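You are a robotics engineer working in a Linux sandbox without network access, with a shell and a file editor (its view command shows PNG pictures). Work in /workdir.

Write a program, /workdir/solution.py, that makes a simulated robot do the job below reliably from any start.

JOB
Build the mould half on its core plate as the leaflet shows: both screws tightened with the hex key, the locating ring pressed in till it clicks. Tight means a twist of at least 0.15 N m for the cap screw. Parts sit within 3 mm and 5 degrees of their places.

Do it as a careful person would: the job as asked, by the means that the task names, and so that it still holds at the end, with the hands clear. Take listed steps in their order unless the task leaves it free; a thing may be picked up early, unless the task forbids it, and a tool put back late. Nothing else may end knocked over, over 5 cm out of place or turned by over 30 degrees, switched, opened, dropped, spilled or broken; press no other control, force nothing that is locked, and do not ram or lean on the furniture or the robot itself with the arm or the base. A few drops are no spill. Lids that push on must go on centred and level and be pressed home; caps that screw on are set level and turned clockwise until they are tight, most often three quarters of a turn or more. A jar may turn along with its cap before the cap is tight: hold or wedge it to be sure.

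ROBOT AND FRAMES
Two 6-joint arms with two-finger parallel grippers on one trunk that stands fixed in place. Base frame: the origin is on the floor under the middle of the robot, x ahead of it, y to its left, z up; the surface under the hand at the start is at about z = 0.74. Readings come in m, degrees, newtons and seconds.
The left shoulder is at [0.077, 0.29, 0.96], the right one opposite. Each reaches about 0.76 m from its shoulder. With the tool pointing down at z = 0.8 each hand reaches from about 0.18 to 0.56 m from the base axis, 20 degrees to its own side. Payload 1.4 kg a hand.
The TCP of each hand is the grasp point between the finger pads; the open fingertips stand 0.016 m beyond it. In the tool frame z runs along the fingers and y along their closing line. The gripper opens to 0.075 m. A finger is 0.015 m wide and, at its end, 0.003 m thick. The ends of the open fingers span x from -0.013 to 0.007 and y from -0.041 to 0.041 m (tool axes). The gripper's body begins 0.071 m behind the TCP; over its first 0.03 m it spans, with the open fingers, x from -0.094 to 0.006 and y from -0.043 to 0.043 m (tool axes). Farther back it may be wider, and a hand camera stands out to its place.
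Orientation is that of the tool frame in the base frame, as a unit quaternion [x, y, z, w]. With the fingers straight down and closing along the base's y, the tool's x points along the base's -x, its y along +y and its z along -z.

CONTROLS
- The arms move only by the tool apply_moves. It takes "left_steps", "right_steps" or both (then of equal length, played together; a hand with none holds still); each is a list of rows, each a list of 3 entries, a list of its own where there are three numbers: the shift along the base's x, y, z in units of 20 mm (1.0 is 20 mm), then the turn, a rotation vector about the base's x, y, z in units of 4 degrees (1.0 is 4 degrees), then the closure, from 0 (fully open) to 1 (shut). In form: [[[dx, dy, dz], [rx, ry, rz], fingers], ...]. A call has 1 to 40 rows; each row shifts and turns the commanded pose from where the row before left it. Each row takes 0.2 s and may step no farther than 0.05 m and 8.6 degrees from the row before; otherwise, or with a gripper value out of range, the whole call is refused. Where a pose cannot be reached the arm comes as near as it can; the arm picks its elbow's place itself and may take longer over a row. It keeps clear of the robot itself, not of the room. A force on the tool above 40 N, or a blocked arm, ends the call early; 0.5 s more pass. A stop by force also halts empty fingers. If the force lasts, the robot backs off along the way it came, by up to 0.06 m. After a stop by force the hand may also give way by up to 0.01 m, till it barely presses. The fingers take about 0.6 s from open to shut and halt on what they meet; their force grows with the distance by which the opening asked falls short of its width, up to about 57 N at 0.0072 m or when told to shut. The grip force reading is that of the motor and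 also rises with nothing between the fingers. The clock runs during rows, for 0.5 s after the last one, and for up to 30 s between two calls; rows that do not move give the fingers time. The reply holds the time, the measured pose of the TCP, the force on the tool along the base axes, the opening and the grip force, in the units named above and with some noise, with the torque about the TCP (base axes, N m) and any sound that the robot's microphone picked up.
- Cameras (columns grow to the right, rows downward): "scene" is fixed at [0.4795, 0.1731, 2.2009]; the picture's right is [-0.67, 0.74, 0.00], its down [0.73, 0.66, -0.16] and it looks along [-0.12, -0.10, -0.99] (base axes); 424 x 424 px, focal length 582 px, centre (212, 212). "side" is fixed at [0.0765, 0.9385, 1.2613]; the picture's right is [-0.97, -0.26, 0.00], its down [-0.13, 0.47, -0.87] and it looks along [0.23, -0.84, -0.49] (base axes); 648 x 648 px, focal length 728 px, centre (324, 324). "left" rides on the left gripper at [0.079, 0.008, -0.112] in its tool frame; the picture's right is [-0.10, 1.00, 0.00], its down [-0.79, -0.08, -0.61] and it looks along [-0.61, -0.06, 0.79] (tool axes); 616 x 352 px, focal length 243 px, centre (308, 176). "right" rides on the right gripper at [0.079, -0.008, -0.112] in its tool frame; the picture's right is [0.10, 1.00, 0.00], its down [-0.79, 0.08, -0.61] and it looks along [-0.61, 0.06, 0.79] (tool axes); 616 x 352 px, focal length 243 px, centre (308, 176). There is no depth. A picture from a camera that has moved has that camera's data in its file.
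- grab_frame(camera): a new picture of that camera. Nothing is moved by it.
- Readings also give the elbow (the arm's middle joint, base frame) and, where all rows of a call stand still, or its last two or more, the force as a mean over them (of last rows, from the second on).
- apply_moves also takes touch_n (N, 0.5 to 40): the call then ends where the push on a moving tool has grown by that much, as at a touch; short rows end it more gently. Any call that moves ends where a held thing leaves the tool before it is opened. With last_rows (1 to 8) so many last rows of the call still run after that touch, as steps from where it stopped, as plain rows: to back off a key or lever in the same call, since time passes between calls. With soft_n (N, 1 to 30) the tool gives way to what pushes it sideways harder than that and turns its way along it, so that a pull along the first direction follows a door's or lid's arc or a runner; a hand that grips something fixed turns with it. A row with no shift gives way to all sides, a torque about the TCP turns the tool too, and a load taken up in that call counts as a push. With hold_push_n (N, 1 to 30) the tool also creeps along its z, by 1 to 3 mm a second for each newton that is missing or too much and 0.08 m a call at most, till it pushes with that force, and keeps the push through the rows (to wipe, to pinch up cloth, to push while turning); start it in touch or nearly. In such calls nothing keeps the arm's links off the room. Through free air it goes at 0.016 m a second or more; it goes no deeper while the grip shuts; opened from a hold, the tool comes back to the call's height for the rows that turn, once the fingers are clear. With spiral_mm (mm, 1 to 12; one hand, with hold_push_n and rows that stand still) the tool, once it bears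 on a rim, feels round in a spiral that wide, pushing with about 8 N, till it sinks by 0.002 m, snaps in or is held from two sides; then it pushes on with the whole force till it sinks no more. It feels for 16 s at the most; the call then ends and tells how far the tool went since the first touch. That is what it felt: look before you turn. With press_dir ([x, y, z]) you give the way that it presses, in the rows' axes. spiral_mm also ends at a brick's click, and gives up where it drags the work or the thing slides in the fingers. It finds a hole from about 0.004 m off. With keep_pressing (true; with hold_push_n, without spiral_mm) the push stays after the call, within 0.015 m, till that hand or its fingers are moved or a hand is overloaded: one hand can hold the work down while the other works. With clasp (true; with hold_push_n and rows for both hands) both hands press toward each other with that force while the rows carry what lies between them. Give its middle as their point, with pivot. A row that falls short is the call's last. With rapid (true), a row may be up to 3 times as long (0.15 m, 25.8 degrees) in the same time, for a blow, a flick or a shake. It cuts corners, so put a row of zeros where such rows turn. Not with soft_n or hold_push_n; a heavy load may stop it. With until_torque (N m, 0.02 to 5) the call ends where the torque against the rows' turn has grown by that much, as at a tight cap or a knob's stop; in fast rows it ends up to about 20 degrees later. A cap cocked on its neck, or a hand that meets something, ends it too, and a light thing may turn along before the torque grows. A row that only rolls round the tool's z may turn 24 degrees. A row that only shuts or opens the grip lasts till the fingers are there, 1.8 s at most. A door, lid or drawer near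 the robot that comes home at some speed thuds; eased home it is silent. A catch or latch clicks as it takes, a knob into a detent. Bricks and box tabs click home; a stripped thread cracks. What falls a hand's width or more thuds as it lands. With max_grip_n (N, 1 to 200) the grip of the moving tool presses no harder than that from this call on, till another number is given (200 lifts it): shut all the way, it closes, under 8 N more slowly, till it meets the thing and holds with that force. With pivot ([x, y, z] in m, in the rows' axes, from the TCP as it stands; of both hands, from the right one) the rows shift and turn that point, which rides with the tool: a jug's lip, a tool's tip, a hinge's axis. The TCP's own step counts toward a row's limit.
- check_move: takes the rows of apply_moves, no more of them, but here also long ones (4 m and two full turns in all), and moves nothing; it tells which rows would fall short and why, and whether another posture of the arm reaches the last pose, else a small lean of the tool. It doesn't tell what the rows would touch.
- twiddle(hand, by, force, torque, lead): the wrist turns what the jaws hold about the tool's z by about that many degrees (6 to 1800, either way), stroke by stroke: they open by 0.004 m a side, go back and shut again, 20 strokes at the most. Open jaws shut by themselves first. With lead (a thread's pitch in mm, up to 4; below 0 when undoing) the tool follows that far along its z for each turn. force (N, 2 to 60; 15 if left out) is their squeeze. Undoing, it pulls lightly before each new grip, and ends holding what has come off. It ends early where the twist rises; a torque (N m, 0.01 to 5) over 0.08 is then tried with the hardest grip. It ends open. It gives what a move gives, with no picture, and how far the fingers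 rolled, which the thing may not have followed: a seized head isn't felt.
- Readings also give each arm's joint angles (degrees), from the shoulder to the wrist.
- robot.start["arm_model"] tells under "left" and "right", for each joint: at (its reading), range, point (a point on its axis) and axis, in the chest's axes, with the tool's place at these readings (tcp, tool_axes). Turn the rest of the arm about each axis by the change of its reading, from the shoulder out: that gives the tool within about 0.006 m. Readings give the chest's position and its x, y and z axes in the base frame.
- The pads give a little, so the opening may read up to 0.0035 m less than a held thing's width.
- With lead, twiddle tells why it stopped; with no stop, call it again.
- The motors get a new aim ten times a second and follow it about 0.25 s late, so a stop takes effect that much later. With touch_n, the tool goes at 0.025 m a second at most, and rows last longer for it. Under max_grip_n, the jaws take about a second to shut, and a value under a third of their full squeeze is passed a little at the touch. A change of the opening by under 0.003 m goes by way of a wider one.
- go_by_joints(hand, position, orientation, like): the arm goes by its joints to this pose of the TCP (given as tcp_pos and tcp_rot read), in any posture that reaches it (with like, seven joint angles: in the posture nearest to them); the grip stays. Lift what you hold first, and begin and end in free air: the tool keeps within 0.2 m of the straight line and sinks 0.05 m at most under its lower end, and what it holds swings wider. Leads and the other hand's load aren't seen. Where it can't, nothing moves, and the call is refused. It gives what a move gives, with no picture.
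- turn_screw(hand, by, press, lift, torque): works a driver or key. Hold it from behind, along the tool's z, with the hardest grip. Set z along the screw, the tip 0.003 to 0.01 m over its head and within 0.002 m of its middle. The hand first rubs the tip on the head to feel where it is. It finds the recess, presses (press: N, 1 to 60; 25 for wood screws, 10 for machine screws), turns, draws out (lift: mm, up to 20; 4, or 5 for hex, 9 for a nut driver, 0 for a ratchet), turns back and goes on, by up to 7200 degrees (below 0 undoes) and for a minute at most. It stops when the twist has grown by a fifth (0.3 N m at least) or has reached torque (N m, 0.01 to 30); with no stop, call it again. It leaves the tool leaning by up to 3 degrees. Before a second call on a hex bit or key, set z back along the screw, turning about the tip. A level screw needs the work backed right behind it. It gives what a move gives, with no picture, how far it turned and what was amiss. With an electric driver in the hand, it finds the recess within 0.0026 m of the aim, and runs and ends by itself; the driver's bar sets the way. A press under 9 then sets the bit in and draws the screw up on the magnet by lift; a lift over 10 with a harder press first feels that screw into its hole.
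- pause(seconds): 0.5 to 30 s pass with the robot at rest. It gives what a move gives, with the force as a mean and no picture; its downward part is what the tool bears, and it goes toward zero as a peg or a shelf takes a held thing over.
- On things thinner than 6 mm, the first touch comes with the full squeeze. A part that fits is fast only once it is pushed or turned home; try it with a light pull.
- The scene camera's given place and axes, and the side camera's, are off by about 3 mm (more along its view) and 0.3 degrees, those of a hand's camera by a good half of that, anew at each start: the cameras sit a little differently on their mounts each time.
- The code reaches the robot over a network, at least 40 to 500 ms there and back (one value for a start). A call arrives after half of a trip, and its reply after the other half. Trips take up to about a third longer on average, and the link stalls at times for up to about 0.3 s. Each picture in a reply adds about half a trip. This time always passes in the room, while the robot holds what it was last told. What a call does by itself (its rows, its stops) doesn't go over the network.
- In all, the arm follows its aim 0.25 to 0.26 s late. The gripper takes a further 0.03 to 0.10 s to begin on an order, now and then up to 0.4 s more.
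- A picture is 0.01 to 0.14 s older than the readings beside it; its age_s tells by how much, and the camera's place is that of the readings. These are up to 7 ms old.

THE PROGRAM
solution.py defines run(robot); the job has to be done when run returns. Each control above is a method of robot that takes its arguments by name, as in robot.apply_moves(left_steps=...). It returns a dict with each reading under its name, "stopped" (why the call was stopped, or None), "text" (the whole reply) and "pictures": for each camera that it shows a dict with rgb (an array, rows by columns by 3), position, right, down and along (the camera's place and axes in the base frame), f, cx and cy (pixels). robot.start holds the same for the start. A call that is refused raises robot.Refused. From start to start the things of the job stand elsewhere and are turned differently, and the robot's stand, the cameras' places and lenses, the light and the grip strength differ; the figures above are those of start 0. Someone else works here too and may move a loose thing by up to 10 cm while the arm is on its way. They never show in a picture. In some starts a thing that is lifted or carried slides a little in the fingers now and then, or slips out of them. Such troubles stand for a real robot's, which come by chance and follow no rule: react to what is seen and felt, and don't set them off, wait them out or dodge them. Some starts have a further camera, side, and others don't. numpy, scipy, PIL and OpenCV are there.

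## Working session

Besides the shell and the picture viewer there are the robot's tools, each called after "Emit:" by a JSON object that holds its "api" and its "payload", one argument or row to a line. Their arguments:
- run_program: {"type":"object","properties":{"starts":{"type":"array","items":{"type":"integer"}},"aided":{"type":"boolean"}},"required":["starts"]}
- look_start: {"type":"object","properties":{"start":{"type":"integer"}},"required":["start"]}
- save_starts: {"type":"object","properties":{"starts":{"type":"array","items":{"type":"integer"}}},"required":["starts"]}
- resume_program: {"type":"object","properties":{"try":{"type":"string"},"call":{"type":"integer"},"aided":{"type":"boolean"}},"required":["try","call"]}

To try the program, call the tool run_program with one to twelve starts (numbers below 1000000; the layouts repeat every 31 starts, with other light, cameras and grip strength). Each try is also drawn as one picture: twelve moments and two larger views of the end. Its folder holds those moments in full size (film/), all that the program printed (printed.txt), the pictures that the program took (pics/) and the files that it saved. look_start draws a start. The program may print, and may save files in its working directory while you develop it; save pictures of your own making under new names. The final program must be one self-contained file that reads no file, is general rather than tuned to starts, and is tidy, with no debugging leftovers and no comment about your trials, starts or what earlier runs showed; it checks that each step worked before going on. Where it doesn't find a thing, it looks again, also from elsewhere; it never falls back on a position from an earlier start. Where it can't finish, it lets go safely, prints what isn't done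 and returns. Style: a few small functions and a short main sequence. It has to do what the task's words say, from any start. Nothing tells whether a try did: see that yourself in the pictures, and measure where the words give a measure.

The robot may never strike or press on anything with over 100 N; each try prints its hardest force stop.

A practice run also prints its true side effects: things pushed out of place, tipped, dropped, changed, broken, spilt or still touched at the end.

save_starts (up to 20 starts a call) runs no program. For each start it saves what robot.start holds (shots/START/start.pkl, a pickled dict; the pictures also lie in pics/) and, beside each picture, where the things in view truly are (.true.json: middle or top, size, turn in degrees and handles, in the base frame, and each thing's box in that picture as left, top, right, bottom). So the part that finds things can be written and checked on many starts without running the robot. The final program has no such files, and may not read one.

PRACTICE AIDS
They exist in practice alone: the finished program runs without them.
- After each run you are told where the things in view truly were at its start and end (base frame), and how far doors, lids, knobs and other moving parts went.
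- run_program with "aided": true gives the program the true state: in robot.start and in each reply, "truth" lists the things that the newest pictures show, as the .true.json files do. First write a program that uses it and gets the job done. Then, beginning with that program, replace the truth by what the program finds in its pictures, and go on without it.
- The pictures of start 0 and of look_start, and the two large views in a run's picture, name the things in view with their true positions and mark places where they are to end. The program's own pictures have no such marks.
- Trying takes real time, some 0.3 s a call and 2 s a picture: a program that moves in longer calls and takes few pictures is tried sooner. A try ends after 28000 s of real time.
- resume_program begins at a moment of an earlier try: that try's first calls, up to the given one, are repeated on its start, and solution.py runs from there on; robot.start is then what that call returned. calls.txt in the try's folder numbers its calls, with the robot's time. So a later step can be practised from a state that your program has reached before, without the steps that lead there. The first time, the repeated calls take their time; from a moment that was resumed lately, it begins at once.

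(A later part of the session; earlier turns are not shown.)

```bash
cd /workdir && cat src/g_world.py src/h_plan.py
```

```text
# ---------------------------------------------------------------- the world as seen

ON_TABLE = (5, 5, 0.1, 0.05, 0.05, 4)
LEANING = (5, 5, 3, 2.5, 2.5, 4)
IN_HOLE = spread_of((0.3, 0.3, 0.4, 0.6, 0.6, 1))
SWEEPS = ((400, 12), (260, 0)), ((480, 30), (330, 0), (190, -5))  # the hand's reach and tilt, ring by ring
# A sudden change that a thing may have undergone: its likeliest twist, and a covariance.
Jolt = collections.namedtuple('Jolt', 'step spread')


def along(way, farthest):
    """The jolt of a thing that has moved some distance one way."""
    step = np.r_[way, 0, 0, 0] * farthest
    return Jolt(0.55 * step, np.outer(step, step) / 11 + spread_of((0.2, 0.2, 0.2, 0.3, 0.3, 0.2)))


def nudged(thing):
    """The jolt of a loose thing that has been pushed a little."""
    return Jolt(np.zeros(6), freedom(thing, thing.pose))


def jammed(thing, farthest):
    """The jolt of a thing that has not gone all the way into its seat; a low one may be cocked."""
    step, spread = along((0, 0, 1), farthest)
    tilt = 300 / thing.shape.size[X] * (thing.shape.size[X] > 2 * thing.shape.top)
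    return Jolt(step, spread + spread_of((0, 0, 0, tilt, tilt, 0)))


@functools.lru_cache(maxsize=None)
def built_up(thing, *parts):
    """The shape of a thing together with parts that sit on it."""
    return joined([(thing.shape, np.eye(4))] + [(part.shape, part.local) for part in parts]) if parts else thing.shape


def evidence(match):
    return (match.support - 0.45) * match.share if match else 0


class World:
    """The arms and the things, kept up to date from pictures."""

    def __init__(self, robot):
        self.robot, self.belief = robot, Belief()
        self.arms = [Arm(self, 'left', 1), Arm(self, 'right', -1)]
        self.overhead = Frame(self.belief, (3, 3, 5, 0.3, 0.3, 0.3), Picture(robot.start['pictures']['scene']).told)
        self.things = [Thing(self.belief, name, kind) for name, kind in KINDS.items() for _ in kind.seats or [None]]
        self.leaflet, self.core, self.rack = self.things[:3]
        self.beam, self.spots, self.whites, self.sounds, self.setbacks = shift(2), [], {}, '', 0
        for name, places in RACK_PLACES.items():
            for thing, place in zip(self.named(name), places):
                thing.put(self.rack, place, IN_HOLE + spread_of((0, 0, 0, 0.5, 0.5, 3)))
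                thing.lost, thing.holes[self.rack] = False, place

    def named(self, name):
        return [thing for thing in self.things if thing.name == name]

    def nearer_arm(self, spot):
        return min(self.arms, key=lambda arm: norm(arm.tool.shoulder[:3, 3] - spot))

    def known(self):
        return [thing for thing in self.things if thing.known]

    def missing(self):
        return [thing for thing in self.things if thing.lost]

    def terrain(self, *without):
        without += tuple(arm.held for arm in self.arms)
        return Terrain([(t.shape, t.pose) for t in self.known() if t not in without] + [(BEAM, self.beam)])

    def look(self, arm=None, doubted=None, jolts=(), discover=True):
        """Takes a picture with an arm's camera or the scene's, and learns from it."""
        name, camera = (arm.name, arm.camera) if arm else ('scene', self.overhead)
        picture = Picture(self.robot.grab_frame(camera=name)['pictures'][name])
        if arm:
            arm.note_camera(picture)
            if arm.opening > OPENING - 0.7:
                self.track(picture, camera, arm.fingers)
            if arm.held:
                arm.held.doubt(spread_of((0.05, 0.03, 0.1, 0.15, 0.15, 0.1), arm.hold.pinch))
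                self.core.doubt(spread_of((0.15, 0.15, 0, 0, 0, 0.15)))
        self.note_blockers(picture, camera)
        places = [flat(thing.pose[:3, 3]) for thing in self.known() if not thing.parent and thing is not self.leaflet]
        self.whites[name] = table_colour(picture, camera.pose, places, self.whites.get(name, picture.white))
        picture.white = self.whites[name]
        absent = self.track_all(picture, camera, doubted, jolts)
        if arm and len(absent) > 1 + sum(thing.seen is True for thing in self.known() if not thing.parent):
            log('  BEWILDERED', len(absent))
            arm.tool.offset.doubt(spread_of((1, 0.5, 0.5, 2.5, 2.5, 2.5)))
            absent = self.track_all(picture, camera, doubted, jolts)
        for thing in absent if arm and discover else ():
            thing.lost, thing.fallen = True, len(self.spots) > 0
            log('  LOST', thing.name, np.array(thing.match[2:]))
        if discover and self.leaflet.known and not len(self.spots):
            pose, spread = inv(camera.pose) @ self.leaflet.pose, spread_of(ON_TABLE) + IN_HOLE
            self.leaflet.lost = evidence(picture.match(self.leaflet.shape, pose, spread, self.leaflet)) < -0.1
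            log('  LOST leaflet') if self.leaflet.lost else 0
        if discover and self.missing():
            self.revisit(picture, camera)
            self.discover(picture, camera)
        return picture

    def track_all(self, picture, camera, doubted, jolts):
        """Fits the things in view, the plainest first; gives the loose ones that are not where they were."""
        pose, absent = camera.pose, []
        scale = {t: picture.focal / norm((t.pose - pose)[:3, 3]) * (t is not self.leaflet) for t in self.known()}
        for thing in sorted(scale, key=lambda t: (t is doubted, -scale[t] * len(t.shape.edges))):
            near = scale[thing] > (0 if camera is self.overhead else 0.55) and thing.parent not in absent
            thing.seen = self.track(picture, camera, thing, jolts if thing is doubted else ()) if near else None
            if thing.seen is False and not thing.parent:
                absent.append(thing)
            if norm(gap(pose, camera.pose)) > 3:
                pose = camera.pose
                self.note_blockers(picture, camera)
        return absent

    def note_blockers(self, picture, camera):
        picture.blockers, back = [], inv(camera.pose)
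        for arm in self.arms:
            own = camera is arm.camera
            for shape, pose in arm.bodies()[:1] if own else arm.bodies():
                picture.block(arm, shape, back @ pose, 1.2 if own else 15)
        picture.block(self, BEAM, back, 8)
        for thing in self.known():
            picture.block(thing, thing.shape, back @ thing.pose, 8 if thing is self.leaflet else -0.6)

    def track(self, picture, camera, thing, jolts=()):
        """Fits a thing where it is expected: True if it is there, False if not, None if that can't be told."""
        pose, jacobian = inv(camera.pose) @ thing.pose, thing.relative_to(camera)
        ray = np.r_[inv(pose)[:3, 3], 0, 0, 0]
        blur = np.outer(ray, ray) * (0.25 * norm(ray) / picture.focal / thing.shape.size.max()) ** 2
        spread = jacobian @ self.belief.cov @ jacobian.T + blur + spread_of([norm(ray) / 2000] * 3 + [0.05] * 3)
        shape = built_up(thing, *(t for t in self.things if t.parent is thing and t.fitted and not t.round))
        match, change = picture.match(shape, pose, spread, thing), Jolt(np.zeros(6), 0)
        if match and not (jolts or thing.parent or thing.lost) and match.support < 0.55 < match.share:
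            jolts = [nudged(thing)]
        for jolt in jolts:
            other = picture.match(shape, pose @ twist(jolt.step), spread + jolt.spread, thing)
            if evidence(other) > max(evidence(match), 0) + 0.06 and other.surprise < 12:
                log('  jolt', thing.name, other.step + jolt.step, np.array([match.support if match else 0, other.support]))
                match, change = other, jolt
        thing.match = match
        if not match:
            return None
        plain = isinstance(thing.parent, Tool) or shape is not thing.shape
        alike = plain or looks_like(picture, thing, pose @ twist(change.step + match.step))
        needed = 0.7 if alike is False else 0.52 if thing.fallen or thing.lost else 0.31 + match.surprise / 150
        if match.surprise > 50 or match.support < needed:
            return False if match.share > 0.55 else None
        if thing.lost and not alike:
            return None
        thing.local = thing.local @ twist(change.step)
        thing.doubt(change.spread)
        self.belief.correct(jacobian, spread + change.spread, match.step, match.gain)
        return True if match.share > 0.15 else None

    def revisit(self, picture, camera):
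        """Looks for missing things in the holes that they came from or were bound for."""
        for thing in self.missing():
            for base, seat in thing.holes.items():
                near = picture.focal > 0.75 * norm((base.pose @ seat - camera.pose)[:3, 3])
                taken = any(t.sits(base, seat, 99) for t in self.named(thing.name))
                if near and thing.lost and base.known and not taken:
                    spread = IN_HOLE + spread_of((0, 0, 0.5, 0, 0, 15 * (base is self.rack)))
                    jolts = [jammed(thing, thing.kind.gates[0])]
                    thing.fallen = not self.adopt(picture, camera, thing, base, seat, spread, jolts)

    def levels(self, thing):
        """The heights over the table at which a thing may have come to rest."""
        tops = [carry(t.pose, t.shape.solids[0])[:, Z].max() - TABLE for t in self.known()
                if t.shape.size[X] > 100 and t is not self.leaflet and norm((t.pose - thing.pose)[:2, 3]) < 300]
        return sorted({0, *np.round(tops)}) if thing.fallen else [0]

    def discover(self, picture, camera):
        """Looks for the things that are missing."""
        self.note_blockers(picture, camera)
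        for owner, shape, back, _, _ in picture.blockers:
            picture.cover(shape, inv(back), owner in self.things[1:] and any(t.fallen for t in self.missing()))
        for name in dict.fromkeys(thing.name for thing in self.missing()):
            spare = sorted((thing for thing in self.named(name) if thing.lost), key=lambda thing: not thing.fallen)
            shape = built_up(spare[0], *(thing for thing in self.things if thing.parent is spare[0] and not thing.lost))
            rests = [shift(z=z) @ rest for z in self.levels(spare[0]) for rest in spare[0].rests(spare[0].fallen)]
            for thing, pose in zip(spare, sightings(picture, camera.pose, spare[0], shape, rests, self.terrain())):
                if self.adopt(picture, camera, thing, None, pose, freedom(thing, pose)):
                    self.note_blockers(picture, camera)
                    picture.cover(shape, inv(camera.pose) @ thing.pose)

    def adopt(self, picture, camera, thing, parent, local, spread, jolts=()):
        """Puts a missing thing at a place if the picture bears that out."""
        last = thing.pose
        thing.put(parent, local, spread)
        thing.seen = thing is self.leaflet or self.track(picture, camera, thing, jolts)
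        log('  found' if thing.seen else '  not', thing.name, getattr(parent, 'name', ''), thing.pose[:3, 3], thing.pose[2, 2].round(1), thing.match and np.array(thing.match[2:]))
        thing.lost = not thing.seen
        if thing.lost:
            thing.put(None, last, IN_HOLE)
        return thing.seen


def freedom(thing, pose):
    """The covariance of a resting thing's pose at first sight; a plate may lean on something."""
    return spread_of(LEANING if thing.flat and pose[Z, Z] < 0.9998 else ON_TABLE, level_axes(pose))


def sightings(picture, camera, thing, shape, rests, terrain):
    """The poses at which a picture shows such a thing at rest, the clearest first."""
    found, sigma = [], np.array(LEANING if thing.fallen and thing.flat else ON_TABLE)
    for rest in rests:
        axes, level = level_axes(rest), TABLE + carry(rest, shape.corners)[:, Z].min()
        spread = spread_of(np.maximum(0.8 * sigma, (0, 0, 1, 0.4, 0.4, 0)), axes)
        odd = 0.05 * (level > TABLE + 1) + 0.04 * (rest[Z, Z] < 0.9 and thing.name not in RACK_PLACES)
        for pose in guesses(picture, camera, shape, rest, lambda middles: abs(terrain.height(middles) - level) < 2.5):
            match = picture.match(shape, inv(camera) @ pose, spread)
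            score = match.support * match.share ** 0.3 - odd if match and match.share > 0.55 else 0
            score -= 0.08 * sum(norm(pose[:3, 3] - spot) < 100 for spot in thing.mirages)
            if score > (0.42 if thing.name == 'leaflet' else 0.56):
                propped = terrain.height(carry(pose @ twist(match.step), shape.edges[:, :3])).max() > level + 2
                free = np.greater(sigma if propped else ON_TABLE, 1)
                pose = pose @ axes @ twist(adjoint(inv(axes)) @ match.step * free) @ inv(axes)
                taken = np.mean(terrain.height(carry(pose, shape.body)) > level + 2)
                if taken < 0.3 and looks_like(picture, thing, inv(camera) @ pose):
                    same_way = thing.name != 'core plate' or pose[:3, X] @ thing.pose[:3, X] > 0
                    found.append((score, pose if same_way else pose @ turn(Z, 180)))
    poses = [pose for _, pose in sorted(found, key=lambda item: -item[0])]
    middles, apart = [carry(pose, shape.corners).mean(0) for pose in poses], 0.9 * shape.size[Y]
    return [pose for i, pose in enumerate(poses) if all(norm(middles[i] - middle) > apart for middle in middles[:i])]


def viewpoints(arm, spot, distances=(200, 250, 310), tilts=(0, 15, 30, 45), bearings=(12, 22)):
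    """Poses, with their prices, from which an arm's camera has a free view of a spot."""
    heading = np.angle(complex(*(spot - arm.tool.shoulder[:3, 3])[:2])) / RAD
    yaw, tilt, bearing, distance = (a.ravel() for a in np.meshgrid(range(-90, 91, 30), tilts, bearings, distances))
    ahead = shift(distance * np.sin(bearing * RAD) - 79, 0, 112 - distance * np.cos(bearing * RAD))
    poses = shift(*spot) @ turn(Z, heading + yaw) @ turn(Y, 180 - tilt) @ ahead
    prices = arm.price(shift(z=-25) @ poses, arm.world.terrain()) + strain(arm.tool.joints_for(poses))
    good = (prices < 5) & (poses[:, Z, 3] > TABLE + 140)
    return poses[good], prices[good]


def calibrate(arm, spot, count=6):
    """Looks at a spot from poses as different as can be, which shows the arm's errors."""
    poses, prices = viewpoints(arm, spot, (200, 250, 310, 380))
    if not len(poses):
        return
    joints = arm.tool.joints_for(poses)
    novelty = 1e4 - abs(joints[:, 5]) - 10 * prices - 0.2 * abs(poses[:, Z, 3] - TABLE - 180)
    for turn_number in range(min(count, len(poses))):
        best = novelty.argmax()
        arm.travel(poses[best], settle=not turn_number)
        arm.world.look(arm, discover=turn_number > 0)
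        novelty = np.minimum(novelty, norm((joints - joints[best]) * (1, 1, 1, 1, 1, 0.5), axis=1))


def survey(arm, rings=SWEEPS[0]):
    """Sweeps an arm's camera over its side of the table."""
    for way, (radius, tilt) in zip(itertools.cycle(BOTH), rings):
        for swing in (-40, -5, 30, 65)[::way]:
            pose = arm.tool.shoulder @ turn(Z, swing * arm.side) @ shift(radius, 0, -15) @ turn(Y, 180 - tilt)
            if arm.world.missing() and arm.price(pose[None], arm.world.terrain())[0] < 2.4:
                arm.travel(pose)
                arm.world.look(arm)


def peer(world, spot, doubted=None, jolts=()):
    """Looks at a spot from near by with the nearer arm's camera, each time from elsewhere."""
    arm = world.nearer_arm(spot)
    poses, prices = viewpoints(arm, spot)
    if len(poses):
        arm.travel(poses[np.argmin(prices + poses[:, Z, 3] / 30 + RANDOM.uniform(0, 3, len(poses)))])
        world.look(arm, doubted, jolts)


def post_watcher(arm, spot):
    """Sends the other arm to where it sees a spot across this arm's line of sight, well clear of this arm."""
    watcher, taken = arm.other, KDTree(arm.swept(arm.aim[None]))
    poses, prices = viewpoints(watcher, spot, range(240, 440, 25), (30, 45, 55, 65), (18, 28))
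    rays, own = (poses @ watcher.mount)[:, :3, 3] - spot, flat(arm.camera.pose[:3, 3] - spot)
    across = abs((flat(rays) / own).imag) * abs(own)
    worth = 1000 * across / norm(rays, axis=1) ** 2 - prices / 10 - (rays[:, Z] < 40) / 2
    for best in np.argsort(-worth):
        joints = watcher.tool.joints_for(poses[best])
        if taken.query(watcher.swept(joints[None]), distance_upper_bound=70)[0].min() > 70:
            route = watcher.route(joints)
            if taken.query(watcher.swept(route), distance_upper_bound=50)[0].min() > 50:
                log('watcher', '%.1f' % worth[best], 'dist %.0f across %.0f down %.0f' % (norm(rays[best]), np.angle(flat(rays[best]) / own) / RAD, np.arcsin(rays[best, Z] / norm(rays[best])) / RAD), joints.round())
                watcher.closure = 0.0
                watcher.follow([*route, joints, joints], leading=False)
                return watcher.tool.play.doubt(spread_of((0.25, 0.25, 0.25, 0.6, 0.6, 0.6)))


def park_arms(world):
    for arm in world.arms:
        arm.park()


def search(world, found, spot=None):
    """Looks near a spot, from above and all over the table, until found() holds."""
    def from_above():
        park_arms(world)
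        world.look()
    near = [] if spot is None else [functools.partial(peer, world, np.r_[spot[:2] + aside, TABLE])
                                    for aside in ((0, 0), (0, 0), (70, 70), (-70, 70), (-70, -70), (70, -70))]
    sweeps = [functools.partial(survey, arm, rings) for rings in SWEEPS for arm in world.arms]
    for attempt in near[:2] + [from_above] + near[2:] + sweeps:
        if not found():
            attempt()


# ---------------------------------------------------------------- choosing grips

Grip = collections.namedtuple('Grip', 'pinch pose width opening price')
DROPS = np.array([0, 2, 5, 8, 10.5, 12, 14, 18])
REGRIP = 7
STEEP = (0, -12, 10, 20, 30, 38, 45, 52, 58, 64)
ASKEW = (-165, -150, -135, -115, -100, -85, -70, -55, -45, -35, -25, 72, 85, 100, 115, 135, 150, 165, 180)


def fingertips(tilt):
    """For fingers that lean so far and end on a level: the height of their pads, and the tool's pose from there."""
    cos, sin = np.cos(tilt * RAD), np.sin(tilt * RAD)
    return shift(z=5.6 * abs(cos) + max(6.3 * sin, -8.5 * sin)), turn(Y, 180 - tilt) @ shift(z=-11.5)


def grips(thing):
    """The ways to hold a thing; pinch lies upright between the fingertips, pose is the tool's."""
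    found = []
    for number, (width, height, yaw, offsets) in enumerate(thing.kind.pinches):
        opening = min(OPENING, width + (14 if thing.round else 20))
        backs = (0, 2.8) if width < 15 else (0, 6) if thing.name == 'spacer block' else (0,)
        for x, tilt, back in itertools.product(offsets, *((STEEP, [0]) if thing.upright else (STEEP + ASKEW, backs))):
            pads, tool = fingertips(tilt)
            pinch, price = turn(Z, yaw) @ shift(x, 0, height) @ pads, number + abs(x) / 4 + 3 * (width > 60) + back
            if height > 0 or abs(tilt) > 110:
                found.append(Grip(pinch, pinch @ tool @ shift(z=-back), width, opening, price))
    return found


def access(arm, terrain, poses, grip, rise, drops=DROPS[:1]):
    """The prices of holding a thing at poses and above them, for each height at which it is let go."""
    tools = poses @ grip.pose
    leaning = (np.arccos(np.clip(-tools[:, Z, Z], -1, 1)) / RAD / 35) ** 2 + 1000 * (abs(tools[:, Z, Y]) > 0.2)
    return (arm.price(shift(z=drops) @ tools[:, None], terrain, grip.opening) + 0.3 * drops
            + (arm.strain(shift(z=rise) @ tools) + leaning + grip.price / 2)[:, None])


def headroom(thing):
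    """How far a thing has to rise to come free."""
    return thing.kind.gates[0] + 15 if thing.parent else 20


def seating(thing, base, seat):
    """The price, for an arm and a grip, of putting a thing into a seat; a plate held off its middle sags."""
    poses, rise = base.pose @ seat @ thing.symmetries, thing.kind.gates[0] + 15
    return lambda arm, grip, terrain: access(arm, terrain, poses, grip, rise, DROPS).min() + (grip.pinch[X, 3] / 7) ** 2


def plan(world, thing, use):
    """An arm, a grip and a turn of the thing that suit its use, and a stop for a new grip if it needs one."""
    terrain, ways = world.terrain(thing), list(itertools.product(world.arms, grips(thing)))

    def prices(pose, rise):
        return np.array([access(arm, terrain, pose @ thing.symmetries, grip, rise)[:, 0] for arm, grip in ways])
    taking = prices(thing.pose, headroom(thing))
    using = np.array([use(arm, grip, terrain) for arm, grip in ways]) + RANDOM.uniform(0, 2 * world.setbacks, len(ways))
    stops, onward = [None], using[None]
    if (taking.min(1) + using).min() > using.min() + REGRIP + 3:
        stops += rack_stops(world, thing) + table_stops(world, thing, terrain, attitudes(thing))
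        there = np.array([prices(stop, 35).min(1) for stop in stops[1:]]).reshape(-1, len(ways))
        for _ in range(3):
            onward = np.vstack([using, there + REGRIP + (there + onward.min(0)).min(1, keepdims=True)])
    totals = taking.min(1) + onward
    if totals.min() >= 1000:
        thing.lost = not thing.parent
        if not worth_searching(flat(thing.pose[:3, 3]), world.overhead.pose, -130):
            thing.mirages.append(thing.pose[:3, 3])
        peer(world, thing.pose[:3, 3])
        raise Trouble(f'no arm can bring the {thing.name} to its place')
    stop, way = np.unravel_index(totals.argmin(), totals.shape)
    log('plan', thing.name, ways[way][0].name, 'tilt %.0f x %.0f w %d' % (np.degrees(np.arctan2(-ways[way][1].pose[2, 0], -ways[way][1].pose[2, 2])), ways[way][1].pinch[0, 3], ways[way][1].width), 'price %.1f take %.1f use %.1f' % (totals.min(), taking[way].min(), using.min()), 'RELAY %s' % stops[stop][:3, 3] if stop else '')
    return *ways[way], thing.symmetries[taking[way].argmin()], stops[stop]


def rack_stops(world, thing):
    """The poses in which a thing from the rack can be put back into its hole."""
    if world.rack not in thing.holes or not world.rack.known:
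        return []
    return list(world.rack.pose @ thing.holes[world.rack] @ turn(Z, np.arange(0, 180, 180 if thing.round else 30)))


def attitudes(thing):
    """How a thing may be set down. One that has toppled may be let go leaning, to tip over into the next rest."""
    leans = (11, -11, 100)[:2 + (thing.pose[Z, Z] < -0.9)] if thing.kind.falls and thing.name not in RACK_PLACES else ()
    if thing.upright:
        return thing.rests(thing.name in RACK_PLACES)
    return thing.rests(True) + [thing.resting(turn(Y, lean)) for lean in leans]


def table_stops(world, thing, terrain, rests, count=16):
    """Poses on free table, amid the places where things have stood, in which a thing can be set down."""
    stops, shoulders = [], np.array([flat(arm.tool.shoulder[:3, 3]) for arm in world.arms])
    first, second = (shoulders[abs(shoulders - flat(t.pose[:3, 3])).argmin()] for t in (thing, world.core))
    for rest in rests:
        corners = carry(rest, thing.shape.corners)
        spots = RANDOM.dirichlet(np.full(len(world.spots), 0.15), 1500) @ world.spots
        poses = shift(spots.real, spots.imag, TABLE) @ turn(Z, RANDOM.uniform(0, 360, len(spots)))
        ground = skin(Shape([box(*np.ptp(corners, axis=0)[:2] + 50, 0, 1, *corners.mean(0)[:2])]), 12)
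        free = (terrain.height(carry(poses, ground)) == TABLE).all(1)
        awkward = np.maximum(abs(abs(spots - first) - 430), abs(abs(spots - second) - 430))
        luck = RANDOM.uniform(0, 2000, len(spots)) * (awkward > 110) + RANDOM.uniform(0, 4000, len(spots))
        order = np.argsort(awkward + luck)
        stops += list(poses[order[free[order]][:count]] @ rest)
    return stops
```

```bash
cd /workdir && cat src/i_handle.py src/k_main.py
```

```text
# ---------------------------------------------------------------- taking and setting down

PUSH_STEP = 5


def confirm(arm, thing, grip=None):
    """Looks whether a thing is still where it was, with room for a grip."""
    before = thing.pose
    arm.world.look(arm, thing, [] if thing.parent else [nudged(thing)])
    log('  confirm', thing.seen, thing.match and np.array(thing.match[2:]), gap(before, thing.pose)) if not thing.seen or thing.match.support < .6 or norm(gap(before, thing.pose)[:3]) > 1 else 0
    if not thing.known or norm(gap(before, thing.pose)) > 12:
        raise Moved(f'the {thing.name} is not where it was')
    if grip and arm.price(shift(z=[2]) @ thing.pose @ grip.pose, arm.world.terrain(thing), grip.opening - 4)[0] >= 1000:
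        raise Moved(f'there is no room to take the {thing.name}')


def take(arm, thing, grip, turned):
    """Grips a thing and lifts it free."""
    thing.rebase(turned)
    above = carry(thing.pose, thing.shape.corners)[:, Z].max() - (thing.pose @ grip.pinch)[Z, 3] + 16
    arm.closure = 1 - grip.opening / OPENING
    arm.travel(shift(z=above + 35) @ thing.pose @ grip.pose)
    confirm(arm, thing, grip)
    for _ in range(3):
        arm.settle(arm.straight(shift(z=above) @ thing.pose @ grip.pose, 12))
        confirm(arm, thing, grip)
        if norm((arm.tool.pose - thing.pose @ grip.pose)[:2, 3]) < 1.8:
            break
    arm.lower(thing.pose @ grip.pose)
    arm.grip(0)
    log('  width %.1f' % arm.opening, gap(thing.pose @ grip.pinch, arm.tool.pose @ inv(grip.pose) @ grip.pinch))
    if not -4 < arm.opening - grip.width < 2:
        arm.grip(grip.opening)
        arm.rise(above)
        thing.lose()
        raise Trouble(f'the fingers missed the {thing.name}')
    lift = headroom(thing)
    note_grip(arm, thing, grip)
    arm.rise(lift + 8)
    check_hold(arm)


def note_grip(arm, thing, grip):
    """From now on the thing rides with the tool; the jaws have centred and squared it."""
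    squared = np.array([0, 1, 0, 1, 0, 1])
    thing.attach(arm.tool)
    thing.rebase(grip.pinch)
    thing.local = thing.local @ twist(gap(thing.local, inv(grip.pose) @ grip.pinch) * squared)
    thing.doubt(spread_of((0.4, 0.4, 0.3, 0.8, 1.2 + 2 * thing.fallen, 0.6)), keep=1 - squared)
    thing.rebase(inv(grip.pinch))
    arm.held, arm.hold, thing.fallen = thing, grip, False


def check_hold(arm):
    """Looks how the held thing sits in the fingers: it may have slid down or swung."""
    thing = arm.held
    jolts = [Jolt(np.zeros(6), spread_of((0.3, 0.3, 0.3, 2, 1.5, 0.5), arm.hold.pinch)), along(-thing.pose[Z, :3], 10)]
    log() if (before := thing.local) is None else 0
    arm.world.look(arm, thing, jolts)
    if not arm.other.parked:
        log() if (own := (thing.local, thing.seen, thing.match and np.array(thing.match[2:]))) is None else 0
        thing.doubt(spread_of((0.5, 0.2, 1, 0.1, 1.2, 0.1), arm.hold.pinch))
        arm.world.look(arm.other, thing, jolts, discover=False)
        log('  across', *own[1:], thing.seen, thing.match and np.array(thing.match[2:]), gap(own[0], thing.local)[:3], 'core', arm.world.core.match and np.array(arm.world.core.match[2:]))
    log('  hold', thing.seen, thing.match and np.array(thing.match[2:]), gap(before, thing.local)) if not thing.seen or thing.match.support < .55 or norm(gap(before, thing.local)) > .9 else 0


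def line_up(arm, target, height, tolerance=0.8):
    """Brings the held thing to a height over its target, as exactly as the camera shows."""
    thing = arm.held
    for attempt in range(9):
        pose = shift(z=height) @ target() @ inv(thing.local)
        if norm((pose - arm.tool.pose)[:2, 3]) > 25 or norm(gap(pose, arm.tool.pose)[3:]) > 25:
            arm.travel(shift(z=20) @ pose, settle=True)
        elif attempt or norm(gap(pose, arm.tool.pose)) > 2:
            arm.settle(arm.straight(pose, 10))
        check_hold(arm)
        miss = gap(shift(z=height) @ target(), thing.pose)
        aside = norm(miss[:2]) + abs(miss[5]) * RAD * thing.shape.size[X] / 3
        if aside < tolerance * 1.25 ** attempt and -4 < miss[Z] < 4 + attempt:
            log('  line', attempt, miss) if attempt > 2 else 0
            return
    raise Trouble(f'the {thing.name} cannot be lined up')


def wiggle(arm, target, radius, force):
    """Moves the held thing round in growing circles, tapping it down."""
    thing = arm.held
    foot = target @ shift(z=gap(target, thing.pose)[Z] - 0.5)
    phase = np.arange(26) * 0.8
    size = radius * np.minimum(np.linspace(0.2, 1.15, 26), np.linspace(8, 0, 26))
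    swings = np.c_[np.cos(phase), np.sin(phase), 0 * phase, 0.2 * np.cos(0.6 * phase), 0.2 * np.sin(0.6 * phase),
                   0.4 * np.sin(1.45 * phase)]
    path = arm.tool.joints_for(foot @ twist(swings * size[:, None]) @ inv(thing.local))
    pushes = itertools.cycle((force, force, 0))
    arm.follow([arm.pressing(joints, foot[:3, 3], push) for joints, push in zip(path, pushes)])


def sink(arm, target, floor, enough):
    """Lowers the held thing gate by gate, working it in where it catches; gives the height that it gets to."""
    thing, stuck = arm.held, 0
    height = gap(target, thing.pose)[Z]
    while height > (enough if stuck else floor + 1.8) and stuck < 4:
        gate = next((gate for gate in thing.kind.gates if gate < height + 4.5), 0)
        aim = max(min(gate, height + 2) - 7, height - (7 if stuck else 25), floor - 1)
        arm.follow(arm.straight(target @ shift(z=aim - 0.5) @ inv(thing.local), 3))
        log('  sink to %.0f' % aim, gap(target, thing.pose))
        if gap(target, thing.pose)[Z] > aim + 2.8:
            wiggle(arm, target, 2.5 + 1.3 * stuck, 1.6 + 0.3 * stuck)
            log('  wiggled', gap(target, thing.pose))
        before, height = height, gap(target, thing.pose)[Z]
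        stuck = stuck + 1 if height > before - 1.5 else 0
    return height


def let_go(arm, parent, local, spread, jolts=()):
    """Opens the fingers, rises, and sees whether the thing is where it should now be."""
    thing, arm.held = arm.held, None
    thing.put(parent, local, spread)
    thing.seen = None
    arm.relax()
    arm.grip(arm.hold.opening)
    arm.rise(50, 10)
    arm.world.look(arm, thing, jolts)
    log('  left', thing.seen, thing.match and np.array(thing.match[2:]), gap(local, thing.local))
    for _ in range(2):
        if not thing.seen and thing.known:
            peer(arm.world, carry(thing.pose, thing.shape.solids[0]).mean(0), thing, jolts)
            log('  peered', thing.seen, thing.match and np.array(thing.match[2:]), gap(local, thing.local))
    if not thing.seen:
        thing.lose()


def best_turn(arm, pose, rise, drops):
    """The turn of the held thing, and the height for letting go, that suit the arm best at a pose."""
    thing = arm.held
    slid = rotate(pose, (inv(thing.local) - arm.hold.pose)[:3, 3])[Z]
    poses = shift(z=slid - np.clip(slid, -1.5, 0)) @ pose @ thing.symmetries
    prices = access(arm, arm.world.terrain(), poses, arm.hold, rise, drops)
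    turned, drop = np.unravel_index(prices.argmin(), prices.shape)
    log('  PRICE', prices.min()) if prices.min() > 100 else 0
    return thing.symmetries[turned], drops[drop]


def set_down(arm, stop):
    """Puts the held thing on the table or into the rack."""
    thing, rack = arm.held, arm.world.rack
    if carry(stop, thing.shape.corners)[:, Z].min() > TABLE + 3:
        return fit(arm, rack, inv(rack.pose) @ stop)
    stop = stop @ best_turn(arm, stop, 20, DROPS[:1])[0]
    line_up(arm, lambda: stop, 14, 4)
    arm.lower(shift(z=-0.5) @ stop @ inv(thing.local))
    thing.lost = thing.fallen = stop[Z, Z] < 0.999 or rack in thing.holes
    let_go(arm, None, stop, spread_of(ON_TABLE, level_axes(stop)))


def fit(arm, base, seat):
    """Puts the held thing into its seat on another one."""
    thing, gates = arm.held, arm.held.kind.gates
    thing.holes[base] = seat
    hover = gates[0] + (22 if thing.name == 'cap screw' else 7)  # a dark tip doesn't show against its hole

    def target():
        if not base.known:
            raise Trouble(f'the {base.name} is not where it was')
        return base.pose @ seat @ turned @ shift(*aside * arm.hold.pinch[:3, X])
    for aside in (0, 2, -2):
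        turned, _ = best_turn(arm, base.pose @ seat, hover + 8, DROPS)
        line_up(arm, target, hover)
        if thing.name in RACK_PLACES and (aside or arm.tool.pose[Z, Z] > -0.5):  # a level hand doesn't see the tip
            post_watcher(arm, thing.pose[:3, 3])
            line_up(arm, target, hover)
            arm.other.park()
        _, drop = best_turn(arm, base.pose @ seat, hover + 8, DROPS)
        enough = np.clip(gates[-1] - 4, drop + 2.5, drop + 8)
        height = sink(arm, target(), drop, enough)
        if height < max(enough, gates[0] - 25, 5) and norm(gap(target(), thing.pose)[:2]) < 10:
            return let_go(arm, base, seat @ turned, IN_HOLE, [jammed(thing, max(height, 0) + 4)])
        arm.relax()
        arm.rise(hover + 7 - height, 4)
        thing.doubt(spread_of((0.5, 0.2, 0.5, 1, 2.5, 0.3), arm.hold.pinch))
    raise Trouble(f'the {thing.name} does not go in')


def press(world, thing, force):
    """Presses on a thing's top with the fingertips, and looks how far it has gone."""
    opening = {'locating ring': 21, 'return spring': 11, 'core insert': 9}.get(thing.name, 0 if thing.round else 20)
    top, terrain = thing.pose @ shift(z=thing.shape.top), world.terrain(thing)
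    poses = (top @ thing.symmetries[:, None] @ [np.matmul(*fingertips(tilt)) for tilt in STEEP]).reshape(-1, 4, 4)
    prices = np.array([arm.price(shift(z=1) @ poses, terrain, opening) + 8 * poses[:, Z, Z]
                       + norm(arm.tool.shoulder - top) / 100 for arm in world.arms])
    if prices.min() > 900:
        raise Trouble(f'no hand can press on the {thing.name}')
    arm, pose = world.arms[prices.min(1).argmin()], poses[prices.min(0).argmin()]
    arm.closure = 1 - opening / OPENING
    arm.travel(shift(z=35) @ pose)
    for _ in range(2):
        world.look(arm)
        arm.settle(arm.straight(shift(z=9) @ pose, 10))
    arm.follow(arm.straight(shift(z=-2) @ pose, 3))
    touching = arm.tool.joints_for(shift(z=-2) @ pose)
    log('  touch', (arm.tool.pose - pose)[:3, 3])
    arm.follow(np.linspace(arm.aim, arm.pressing(touching, top[:3, 3], force), 12))
    log('  press', force, (arm.tool.pose - pose)[:3, 3], arm.reply[arm.name + '_ft_force'])
    arm.follow(glide([arm.aim, touching], 10))
    arm.rise(45)
    thing.doubt(spread_of((0.1, 0.1, 2.5, 0.3, 0.3, 0)))
    world.look(arm)
    log('  pressed', thing.seen, thing.local[:3, 3])


def taking(world, thing, terrain, places):
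    """The lowest price of taking a thing, for each of some places."""
    poses = (places[:, None] @ thing.symmetries).reshape(-1, 4, 4)
    prices = [access(arm, terrain, poses, grip, 20) for arm, grip in itertools.product(world.arms, grips(thing))]
    return np.min(prices, 0).reshape(len(places), -1).min(1)


def veering(depth, width, aside, count):
    """The turns, step by step, of a thing of these half measures that is pushed off its middle."""
    angles = [0]
    for _ in range(count - 1):
        lever = complex(depth, aside) * np.exp(1j * angles[-1])
        angles.append(angles[-1] + PUSH_STEP * lever.imag / ((depth ** 2 + width ** 2) / 3 + abs(lever) ** 2))
    return np.degrees(angles)


def pushes(world, thing, terrain):
    """The ways to push a thing: the price of taking it afterwards, the fingertips' way and their opening."""
    corners, edges = carry(thing.pose, thing.shape.corners), carry(thing.pose, thing.shape.edges[:, :3])
    heading = np.angle(max(flat(thing.pose[:3, :3].T), key=abs)) / RAD
    middle = shift(*corners.mean(0)[:2], corners[:, Z].min() + 1.5)
    sides = middle @ turn(Z, heading + np.arange(0, 360, 90))
    for side, aside in itertools.product(sides, (0, 0.2, -0.2, 0.5, -0.5)[:1 if thing.round else 5]):
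        depth, width, _ = carry(inv(side), corners).max(0)
        way = side @ shift(depth + 2 - PUSH_STEP * np.arange(-3, 27), aside * width)
        moves = way[3:] @ turn(Z, veering(depth, width, aside * width, 27)) @ inv(way[3])
        close, blocked = ((terrain.height(carry(moves, points), grown) > middle[Z, 3]).any(1).cumsum() > 0
                          for points, grown in ((edges, 1), (0.88 * edges + 0.12 * corners.mean(0), 0)))
        prices = taking(world, thing, terrain, moves @ thing.pose) + 15 * close + 1000 * blocked
        prices = np.convolve(prices + np.arange(len(moves)) / 10 + 15 * bool(aside), (0.5, 0.5), 'valid')
        for length in {prices.argmin(), np.argmax(prices < prices.min() + 10)} if prices.min() < 500 else ():
            yield prices[length], way[:length + 4], 0 if aside else min(40, round(width))


def shove(world, thing):
    """Pushes a thing that is hard to take along the table to where it is easier; False if that doesn't pay."""
    terrain, with_thing, options = world.terrain(thing), world.terrain(), []
    now = taking(world, thing, terrain, thing.pose[None])[0]
    for price, way, opening in pushes(world, thing, terrain) if now > (25 if thing.flat else 999) else ():
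        yaws = range(0, 360, 180 if opening else 30)
        for arm, yaw, tilt in itertools.product(world.arms, yaws, STEEP + (-25, -35, -45)):
            poses = way @ turn(Z, yaw) @ np.matmul(*fingertips(tilt))
            if arm.price(shift(z=[0, 35]) @ poses[0], with_thing, opening).max() < 1000:
                hindrance = arm.price(poses, terrain, opening).max()
                total = price + hindrance / (1 if hindrance >= 1000 else 3) + abs(tilt) / 30
                options.append((total, arm, poses, opening))
    price, arm, poses, opening = min(options, key=lambda option: option[0], default=(now, None, None, 0))
    if price > min(now, 1000) - 12:
        return False
    log('shove', len(poses), now, price, poses[-1][:2, 3] - poses[0][:2, 3], arm.name, opening, poses[0][:3, 1:])
    arm.closure = 1 - opening / OPENING
    arm.travel(shift(z=35) @ poses[0], settle=True)
    confirm(arm, thing)
    arm.lower(poses[0])
    arm.follow(arm.straight(poses[-1], 4))
    arm.follow(arm.straight(shift(z=45) @ poses[-3], 8))
    thing.lost = True
    world.look(arm)
    return True


def put_back(arm):
    """Returns the held thing to the rack if it came from there, or else sets it down on free table."""
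    thing, world, terrain = arm.held, arm.world, arm.world.terrain()
    rests = thing.rests(True) + attitudes(thing) + [thing.resting(np.eye(4))]
    on_table = (table_stops(world, thing, terrain, [rest]) for rest in rests)
    for stops in itertools.chain([rack_stops(world, thing)] * 2, on_table):
        prices = [access(arm, terrain, stop @ thing.symmetries, arm.hold, 35).min() for stop in stops]
        if arm.held and min(prices, default=1000) < 1000:
            try:
                return set_down(arm, stops[np.argmin(prices + 2 * np.sign(np.arange(len(stops))))])
            except Trouble as trouble:
                print(trouble)
                arm.draw_clear()
    raise Trouble(f'the {thing.name} could not be put down')


def free_hands(world):
    """Draws the hands clear and puts back what they hold."""
    for arm in world.arms:
        arm.draw_clear()
        if arm.held:
            put_back(arm)


def fetch(world, things, use):
    """Takes one of some equal things in a grip that suits its use, setting it down on the way if need be."""
    for arm in world.arms:
        if arm.held in things and use(arm, arm.hold, world.terrain()) < 25:
            return arm
    free_hands(world)
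    for _ in range(12):
        thing = find(world, things)
        try:
            if (thing.flat or thing.fallen) and not thing.parent and shove(world, thing):
                continue
            arm, grip, turned, stop = plan(world, thing, use)
            take(arm, thing, grip, turned)
            if stop is None:
                return arm
            set_down(arm, stop)
        except Moved as news:
            print(news)
    raise Trouble(f'the {things[0].name} cannot be taken')


def find(world, things):
    """The first of some equal things that is known; what is missing of them, or the core plate, is looked for."""
    for wanted in (world.core, *(thing.parent or thing for thing in things)):
        search(world, lambda: wanted.known, wanted.pose[:3, 3])
    thing = next((thing for thing in things if thing.known), None)
    if not thing or not world.core.known:
        raise Trouble(f'the {things[0].name if world.core.known else world.core.name} cannot be found')
    return thing


# ---------------------------------------------------------------- the job

STACK = ('core insert', 'support plate', 'return spring', 'pin retainer', 'sprue puller', 'ejector pin',
         'ejector plate', 'spacer block', 'clamp plate', 'cap screw')


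def get_bearings(world):
    """Finds the things and learns the arms' errors."""
    world.look()
    park_arms(world)
    for thing in world.known():
        thing.lost = bool(thing.match and thing.match.share < 0.85 and not thing.parent)
    world.look()
    for arm in world.arms:
        large = [t for t in world.known() if t.shape.size[X] > 100 and t is not world.leaflet]
        if large:
            mark = min(large, key=lambda t: norm((t.pose - arm.tool.shoulder)[:2, 3]) - 250 * (t is world.core))
            calibrate(arm, carry(mark.pose, mark.shape.solids[0]).mean(0))
        survey(arm)
    search(world, lambda: all(thing.known for thing in world.things[1:]))
    world.spots = np.array([flat(t.pose[:3, 3]) for t in world.known() if t is not world.leaflet])


def install(world, name, seat):
    """Puts one part into its seat on the core plate and sees that it sits there."""
    spare, core = [thing for thing in world.named(name) if not thing.fitted], world.core
    slack = 7 if name in ('cap screw', 'locating ring') else 2.2
    for _ in range(4):
        find(world, spare)
        there = [thing for thing in spare if thing.sits(core, seat, 99)]
        for thing in there:
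            if thing.sits(core, seat, 12) and not thing.sits(core, seat, slack):
                press(world, thing, 5)
            thing.fitted = thing.sits(core, seat, slack)
            if thing.fitted:
                return
        fit(fetch(world, there or spare, seating(spare[0], core, seat)), core, seat)
    raise Trouble(f'the {name} does not sit in its place')


def return_key(world):
    """Puts the hex key back into the rack, turned as it was; after many setbacks it stays where it was put down."""
    key, rack, place = world.named('hex key')[0], world.rack, RACK_PLACES['hex key'][0]
    if world.setbacks > 4:
        return print('Not done: putting the hex key back as it stood')
    search(world, lambda: rack.known, rack.pose[:3, 3])
    fit(fetch(world, [key], seating(key, rack, place)), rack, place)
    if not key.sits(rack, place, 5):
        raise Trouble('the hex key is not in its hole')


def press_ring(world):
    """Sets the locating ring in and presses it till it has clicked; if it won't, it is set in anew."""
    ring, core = world.named('locating ring')[0], world.core
    seat = ring.kind.seats[0]
    for force in (12, 17, 22):
        ring.fitted = False
        install(world, ring.name, seat)
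        press(world, ring, force)
        if ring.seen is False:
            ring.lose()
        elif 'snap' in world.sounds or 'click' in world.sounds:
            return
    fit(fetch(world, [ring], seating(ring, core, seat)), core, seat)
    raise Trouble('the locating ring does not click')


def persist(world, step, *arguments):
    """Tries a step several times; True once it has worked."""
    for attempt in range(8):
        world.setbacks = attempt
        try:
            if attempt:
                free_hands(world)
                peer(world, world.core.pose[:3, 3])
            step(world, *arguments)
            return True
        except (Trouble, ValueError, world.robot.Refused) as trouble:
            log('TROUBLE')
            print(trouble)
    return False


def run(robot):
    world = World(robot)
    steps = [('finding the parts', get_bearings)]
    steps += [(f'fitting the {name}', install, name, seat) for name in STACK for seat in KINDS[name].seats]
    steps += [('tightening a cap screw', tighten, screw) for screw in world.named('cap screw')]
    steps += [('putting the hex key back', return_key), ('pressing the locating ring in', press_ring)]
    while steps and persist(world, *steps[0][1:]):
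        steps.pop(0)
    persist(world, free_hands)
    persist(world, park_arms)
    print('Not done: ' + ', '.join(step[0] for step in steps) if steps else 'The mould half is built.')
```

View /workdir/runs/031_start170/film.png

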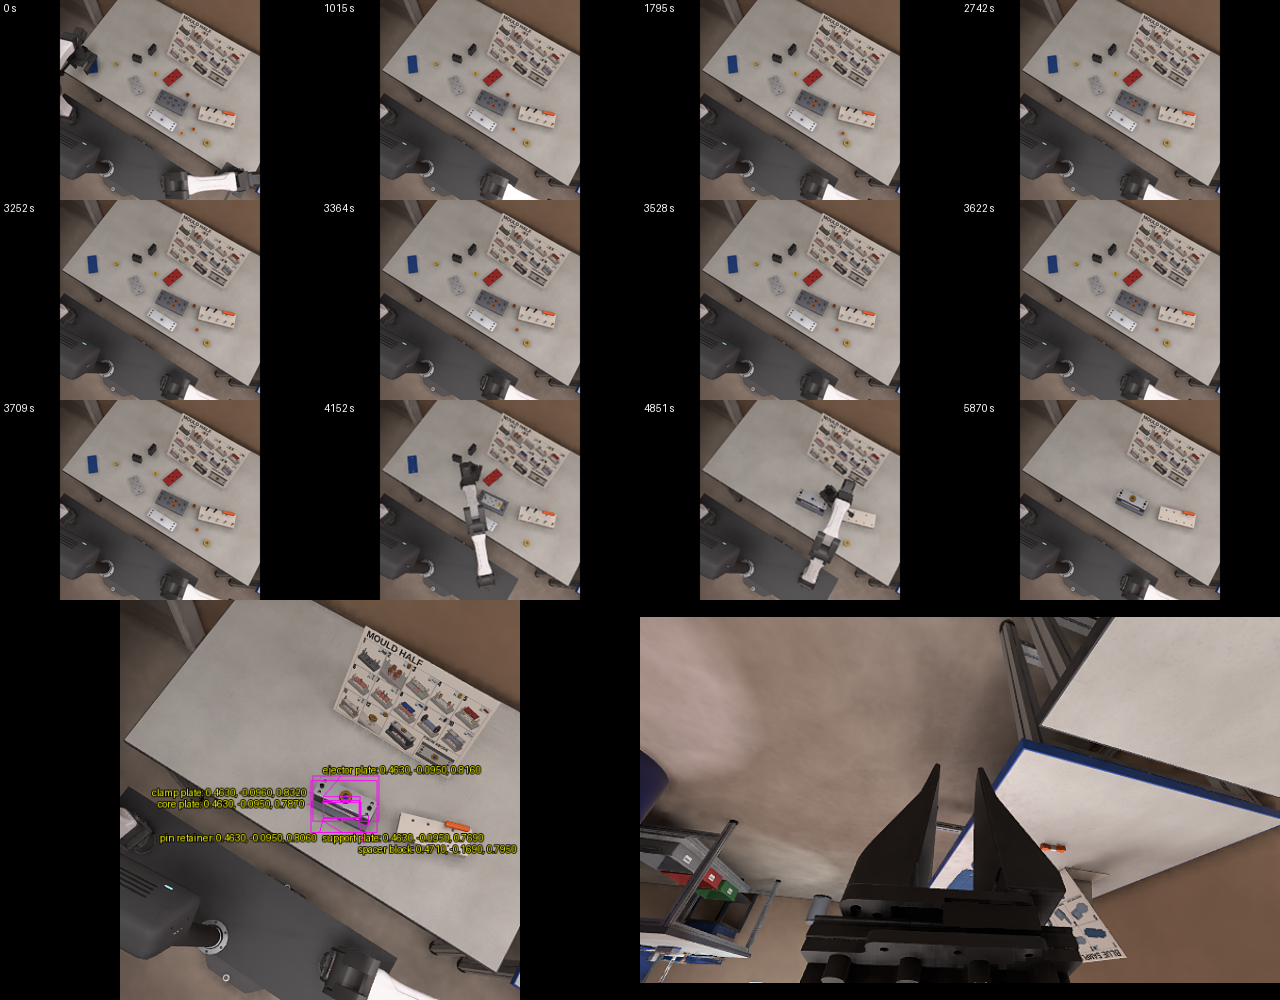

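```bash
cd /workdir && ls; ls runs/031_start170/pics | grep png | sed -n 1,140p | tr '\n' ' '; echo; sed -n 1,5p runs/031_start170/calls.txt | cut -c1-300; cat runs/031_start170/pics/$(ls runs/031_start170/pics | grep json | sed -n 30p)
```

```text
ba.py
bak
build.py
cal0.py
cm.py
corefits.pkl
cr.py
cs.py
cv.py
d2.py
dev.py
dims.py
ed.py
en.py
ev.sh
exlib.py
exlib2.py
fp.py
fq.py
fr.py
fr2.py
hs.py
hu.py
jc.py
kf.py
kin0.py
kv.py
ld.py
lf.py
lg.sh
lib.py
lint.py
ls.py
mont.py
o1
oor.py
pics
rb.py
rd.py
rg.py
rk.py
rp.py
rs.py
runs
rv.py
sh.py
shots
si.py
sl.py
sm.sh
sm2.sh
smoke.py
solution.py
src
st.py
st.sh
start0
stats.py
sv.py
t1.py
t10.py
t11.py
t12.py
t13.py
t14.py
t15.py
t16.py
t17.py
t18.py
t19.py
t2.py
t20.py
t21.py
t22.py
t3.py
t4.py
t5.py
t6.py
t7.py
t8.py
t9.py
tops.py
tw.py
v
views.pkl
views2.pkl
vis0.py
wc.py
wt.py
x_a.py
x_cap.py
x_drop.py
x_drop2.py
x_main.py
x_probe.py
x_rock.py
x_short.py
x_survey.py
x_touch.py
000_left.png 000_right.png 000_scene.png 000_side.png 001_scene.png 005_scene.png 008_left.png 010_left.png 013_left.png 015_left.png 018_left.png 020_left.png 023_left.png 027_right.png 029_right.png 032_right.png 034_right.png 037_right.png 039_right.png 042_right.png 044_right.png 047_right.png 051_right.png 055_right.png 058_right.png 061_right.png 063_right.png 066_right.png 068_right.png 074_right.png 077_right.png 079_right.png 081_right.png 084_right.png 086_right.png 089_scene.png 091_right.png 094_right.png 096_right.png 099_scene.png 1012_right.png 101_right.png 1027_right.png 1029_right.png 1034_right.png 1036_right.png 1038_right.png 1040_right.png 1042_scene.png 1044_right.png 1046_right.png 1048_right.png 104_right.png 1050_right.png 1053_left.png 1056_right.png 1058_right.png 1060_right.png 1062_scene.png 1064_right.png 1066_right.png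 1068_right.png 106_right.png 1070_scene.png 1072_right.png 1074_right.png 1076_right.png 1078_scene.png 1080_right.png 1082_right.png 1084_right.png 1086_scene.png 1088_right.png 1090_right.png 1092_right.png 1094_right.png 1097_left.png 1099_left.png 109_scene.png 1101_left.png 1103_left.png 1105_left.png 1107_left.png 1109_left.png 1111_left.png 1114_right.png 1116_right.png 1118_right.png 111_right.png 1120_right.png 1122_right.png 1124_right.png 1126_right.png 1128_right.png 1131_left.png 1133_left.png 1135_left.png 1137_left.png 1139_left.png 113_right.png 1141_left.png 1143_left.png 1145_left.png 1147_left.png 1149_left.png 1151_left.png 1154_left.png 1157_right.png 1159_right.png 1161_right.png 1163_right.png 1165_right.png 1167_right.png 1169_right.png 116_right.png 1171_right.png 1173_right.png 1175_right.png 1177_right.png 1179_right.png 1181_right.png 1183_right.png 1187_right.png 1189_right.png 118_scene.png 1191_right.png 1193_right.png 1195_right.png 1209_right.png 120_right.png 1212_right.png 1226_right.png 122_right.png 1240_right.png 1242_right.png 1247_right.png 1249_right.png 1251_right.png 1253_right.png 1255_scene.png 
1 0.1 s grab_frame
2 5.1 s apply_moves
3 8.2 s apply_moves
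4 8.3 s grab_frame
5 15.7 s apply_moves
{"position": [0.3747, -0.1822, 0.9224], "right": [-0.556, 0.8312, 0.0104], "down": [0.6429, 0.422, 0.6393], "along": [0.527, 0.3621, -0.7689], "f": 243.3, "cx": 308.0, "cy": 176.0, "age_s": 0.044}
```

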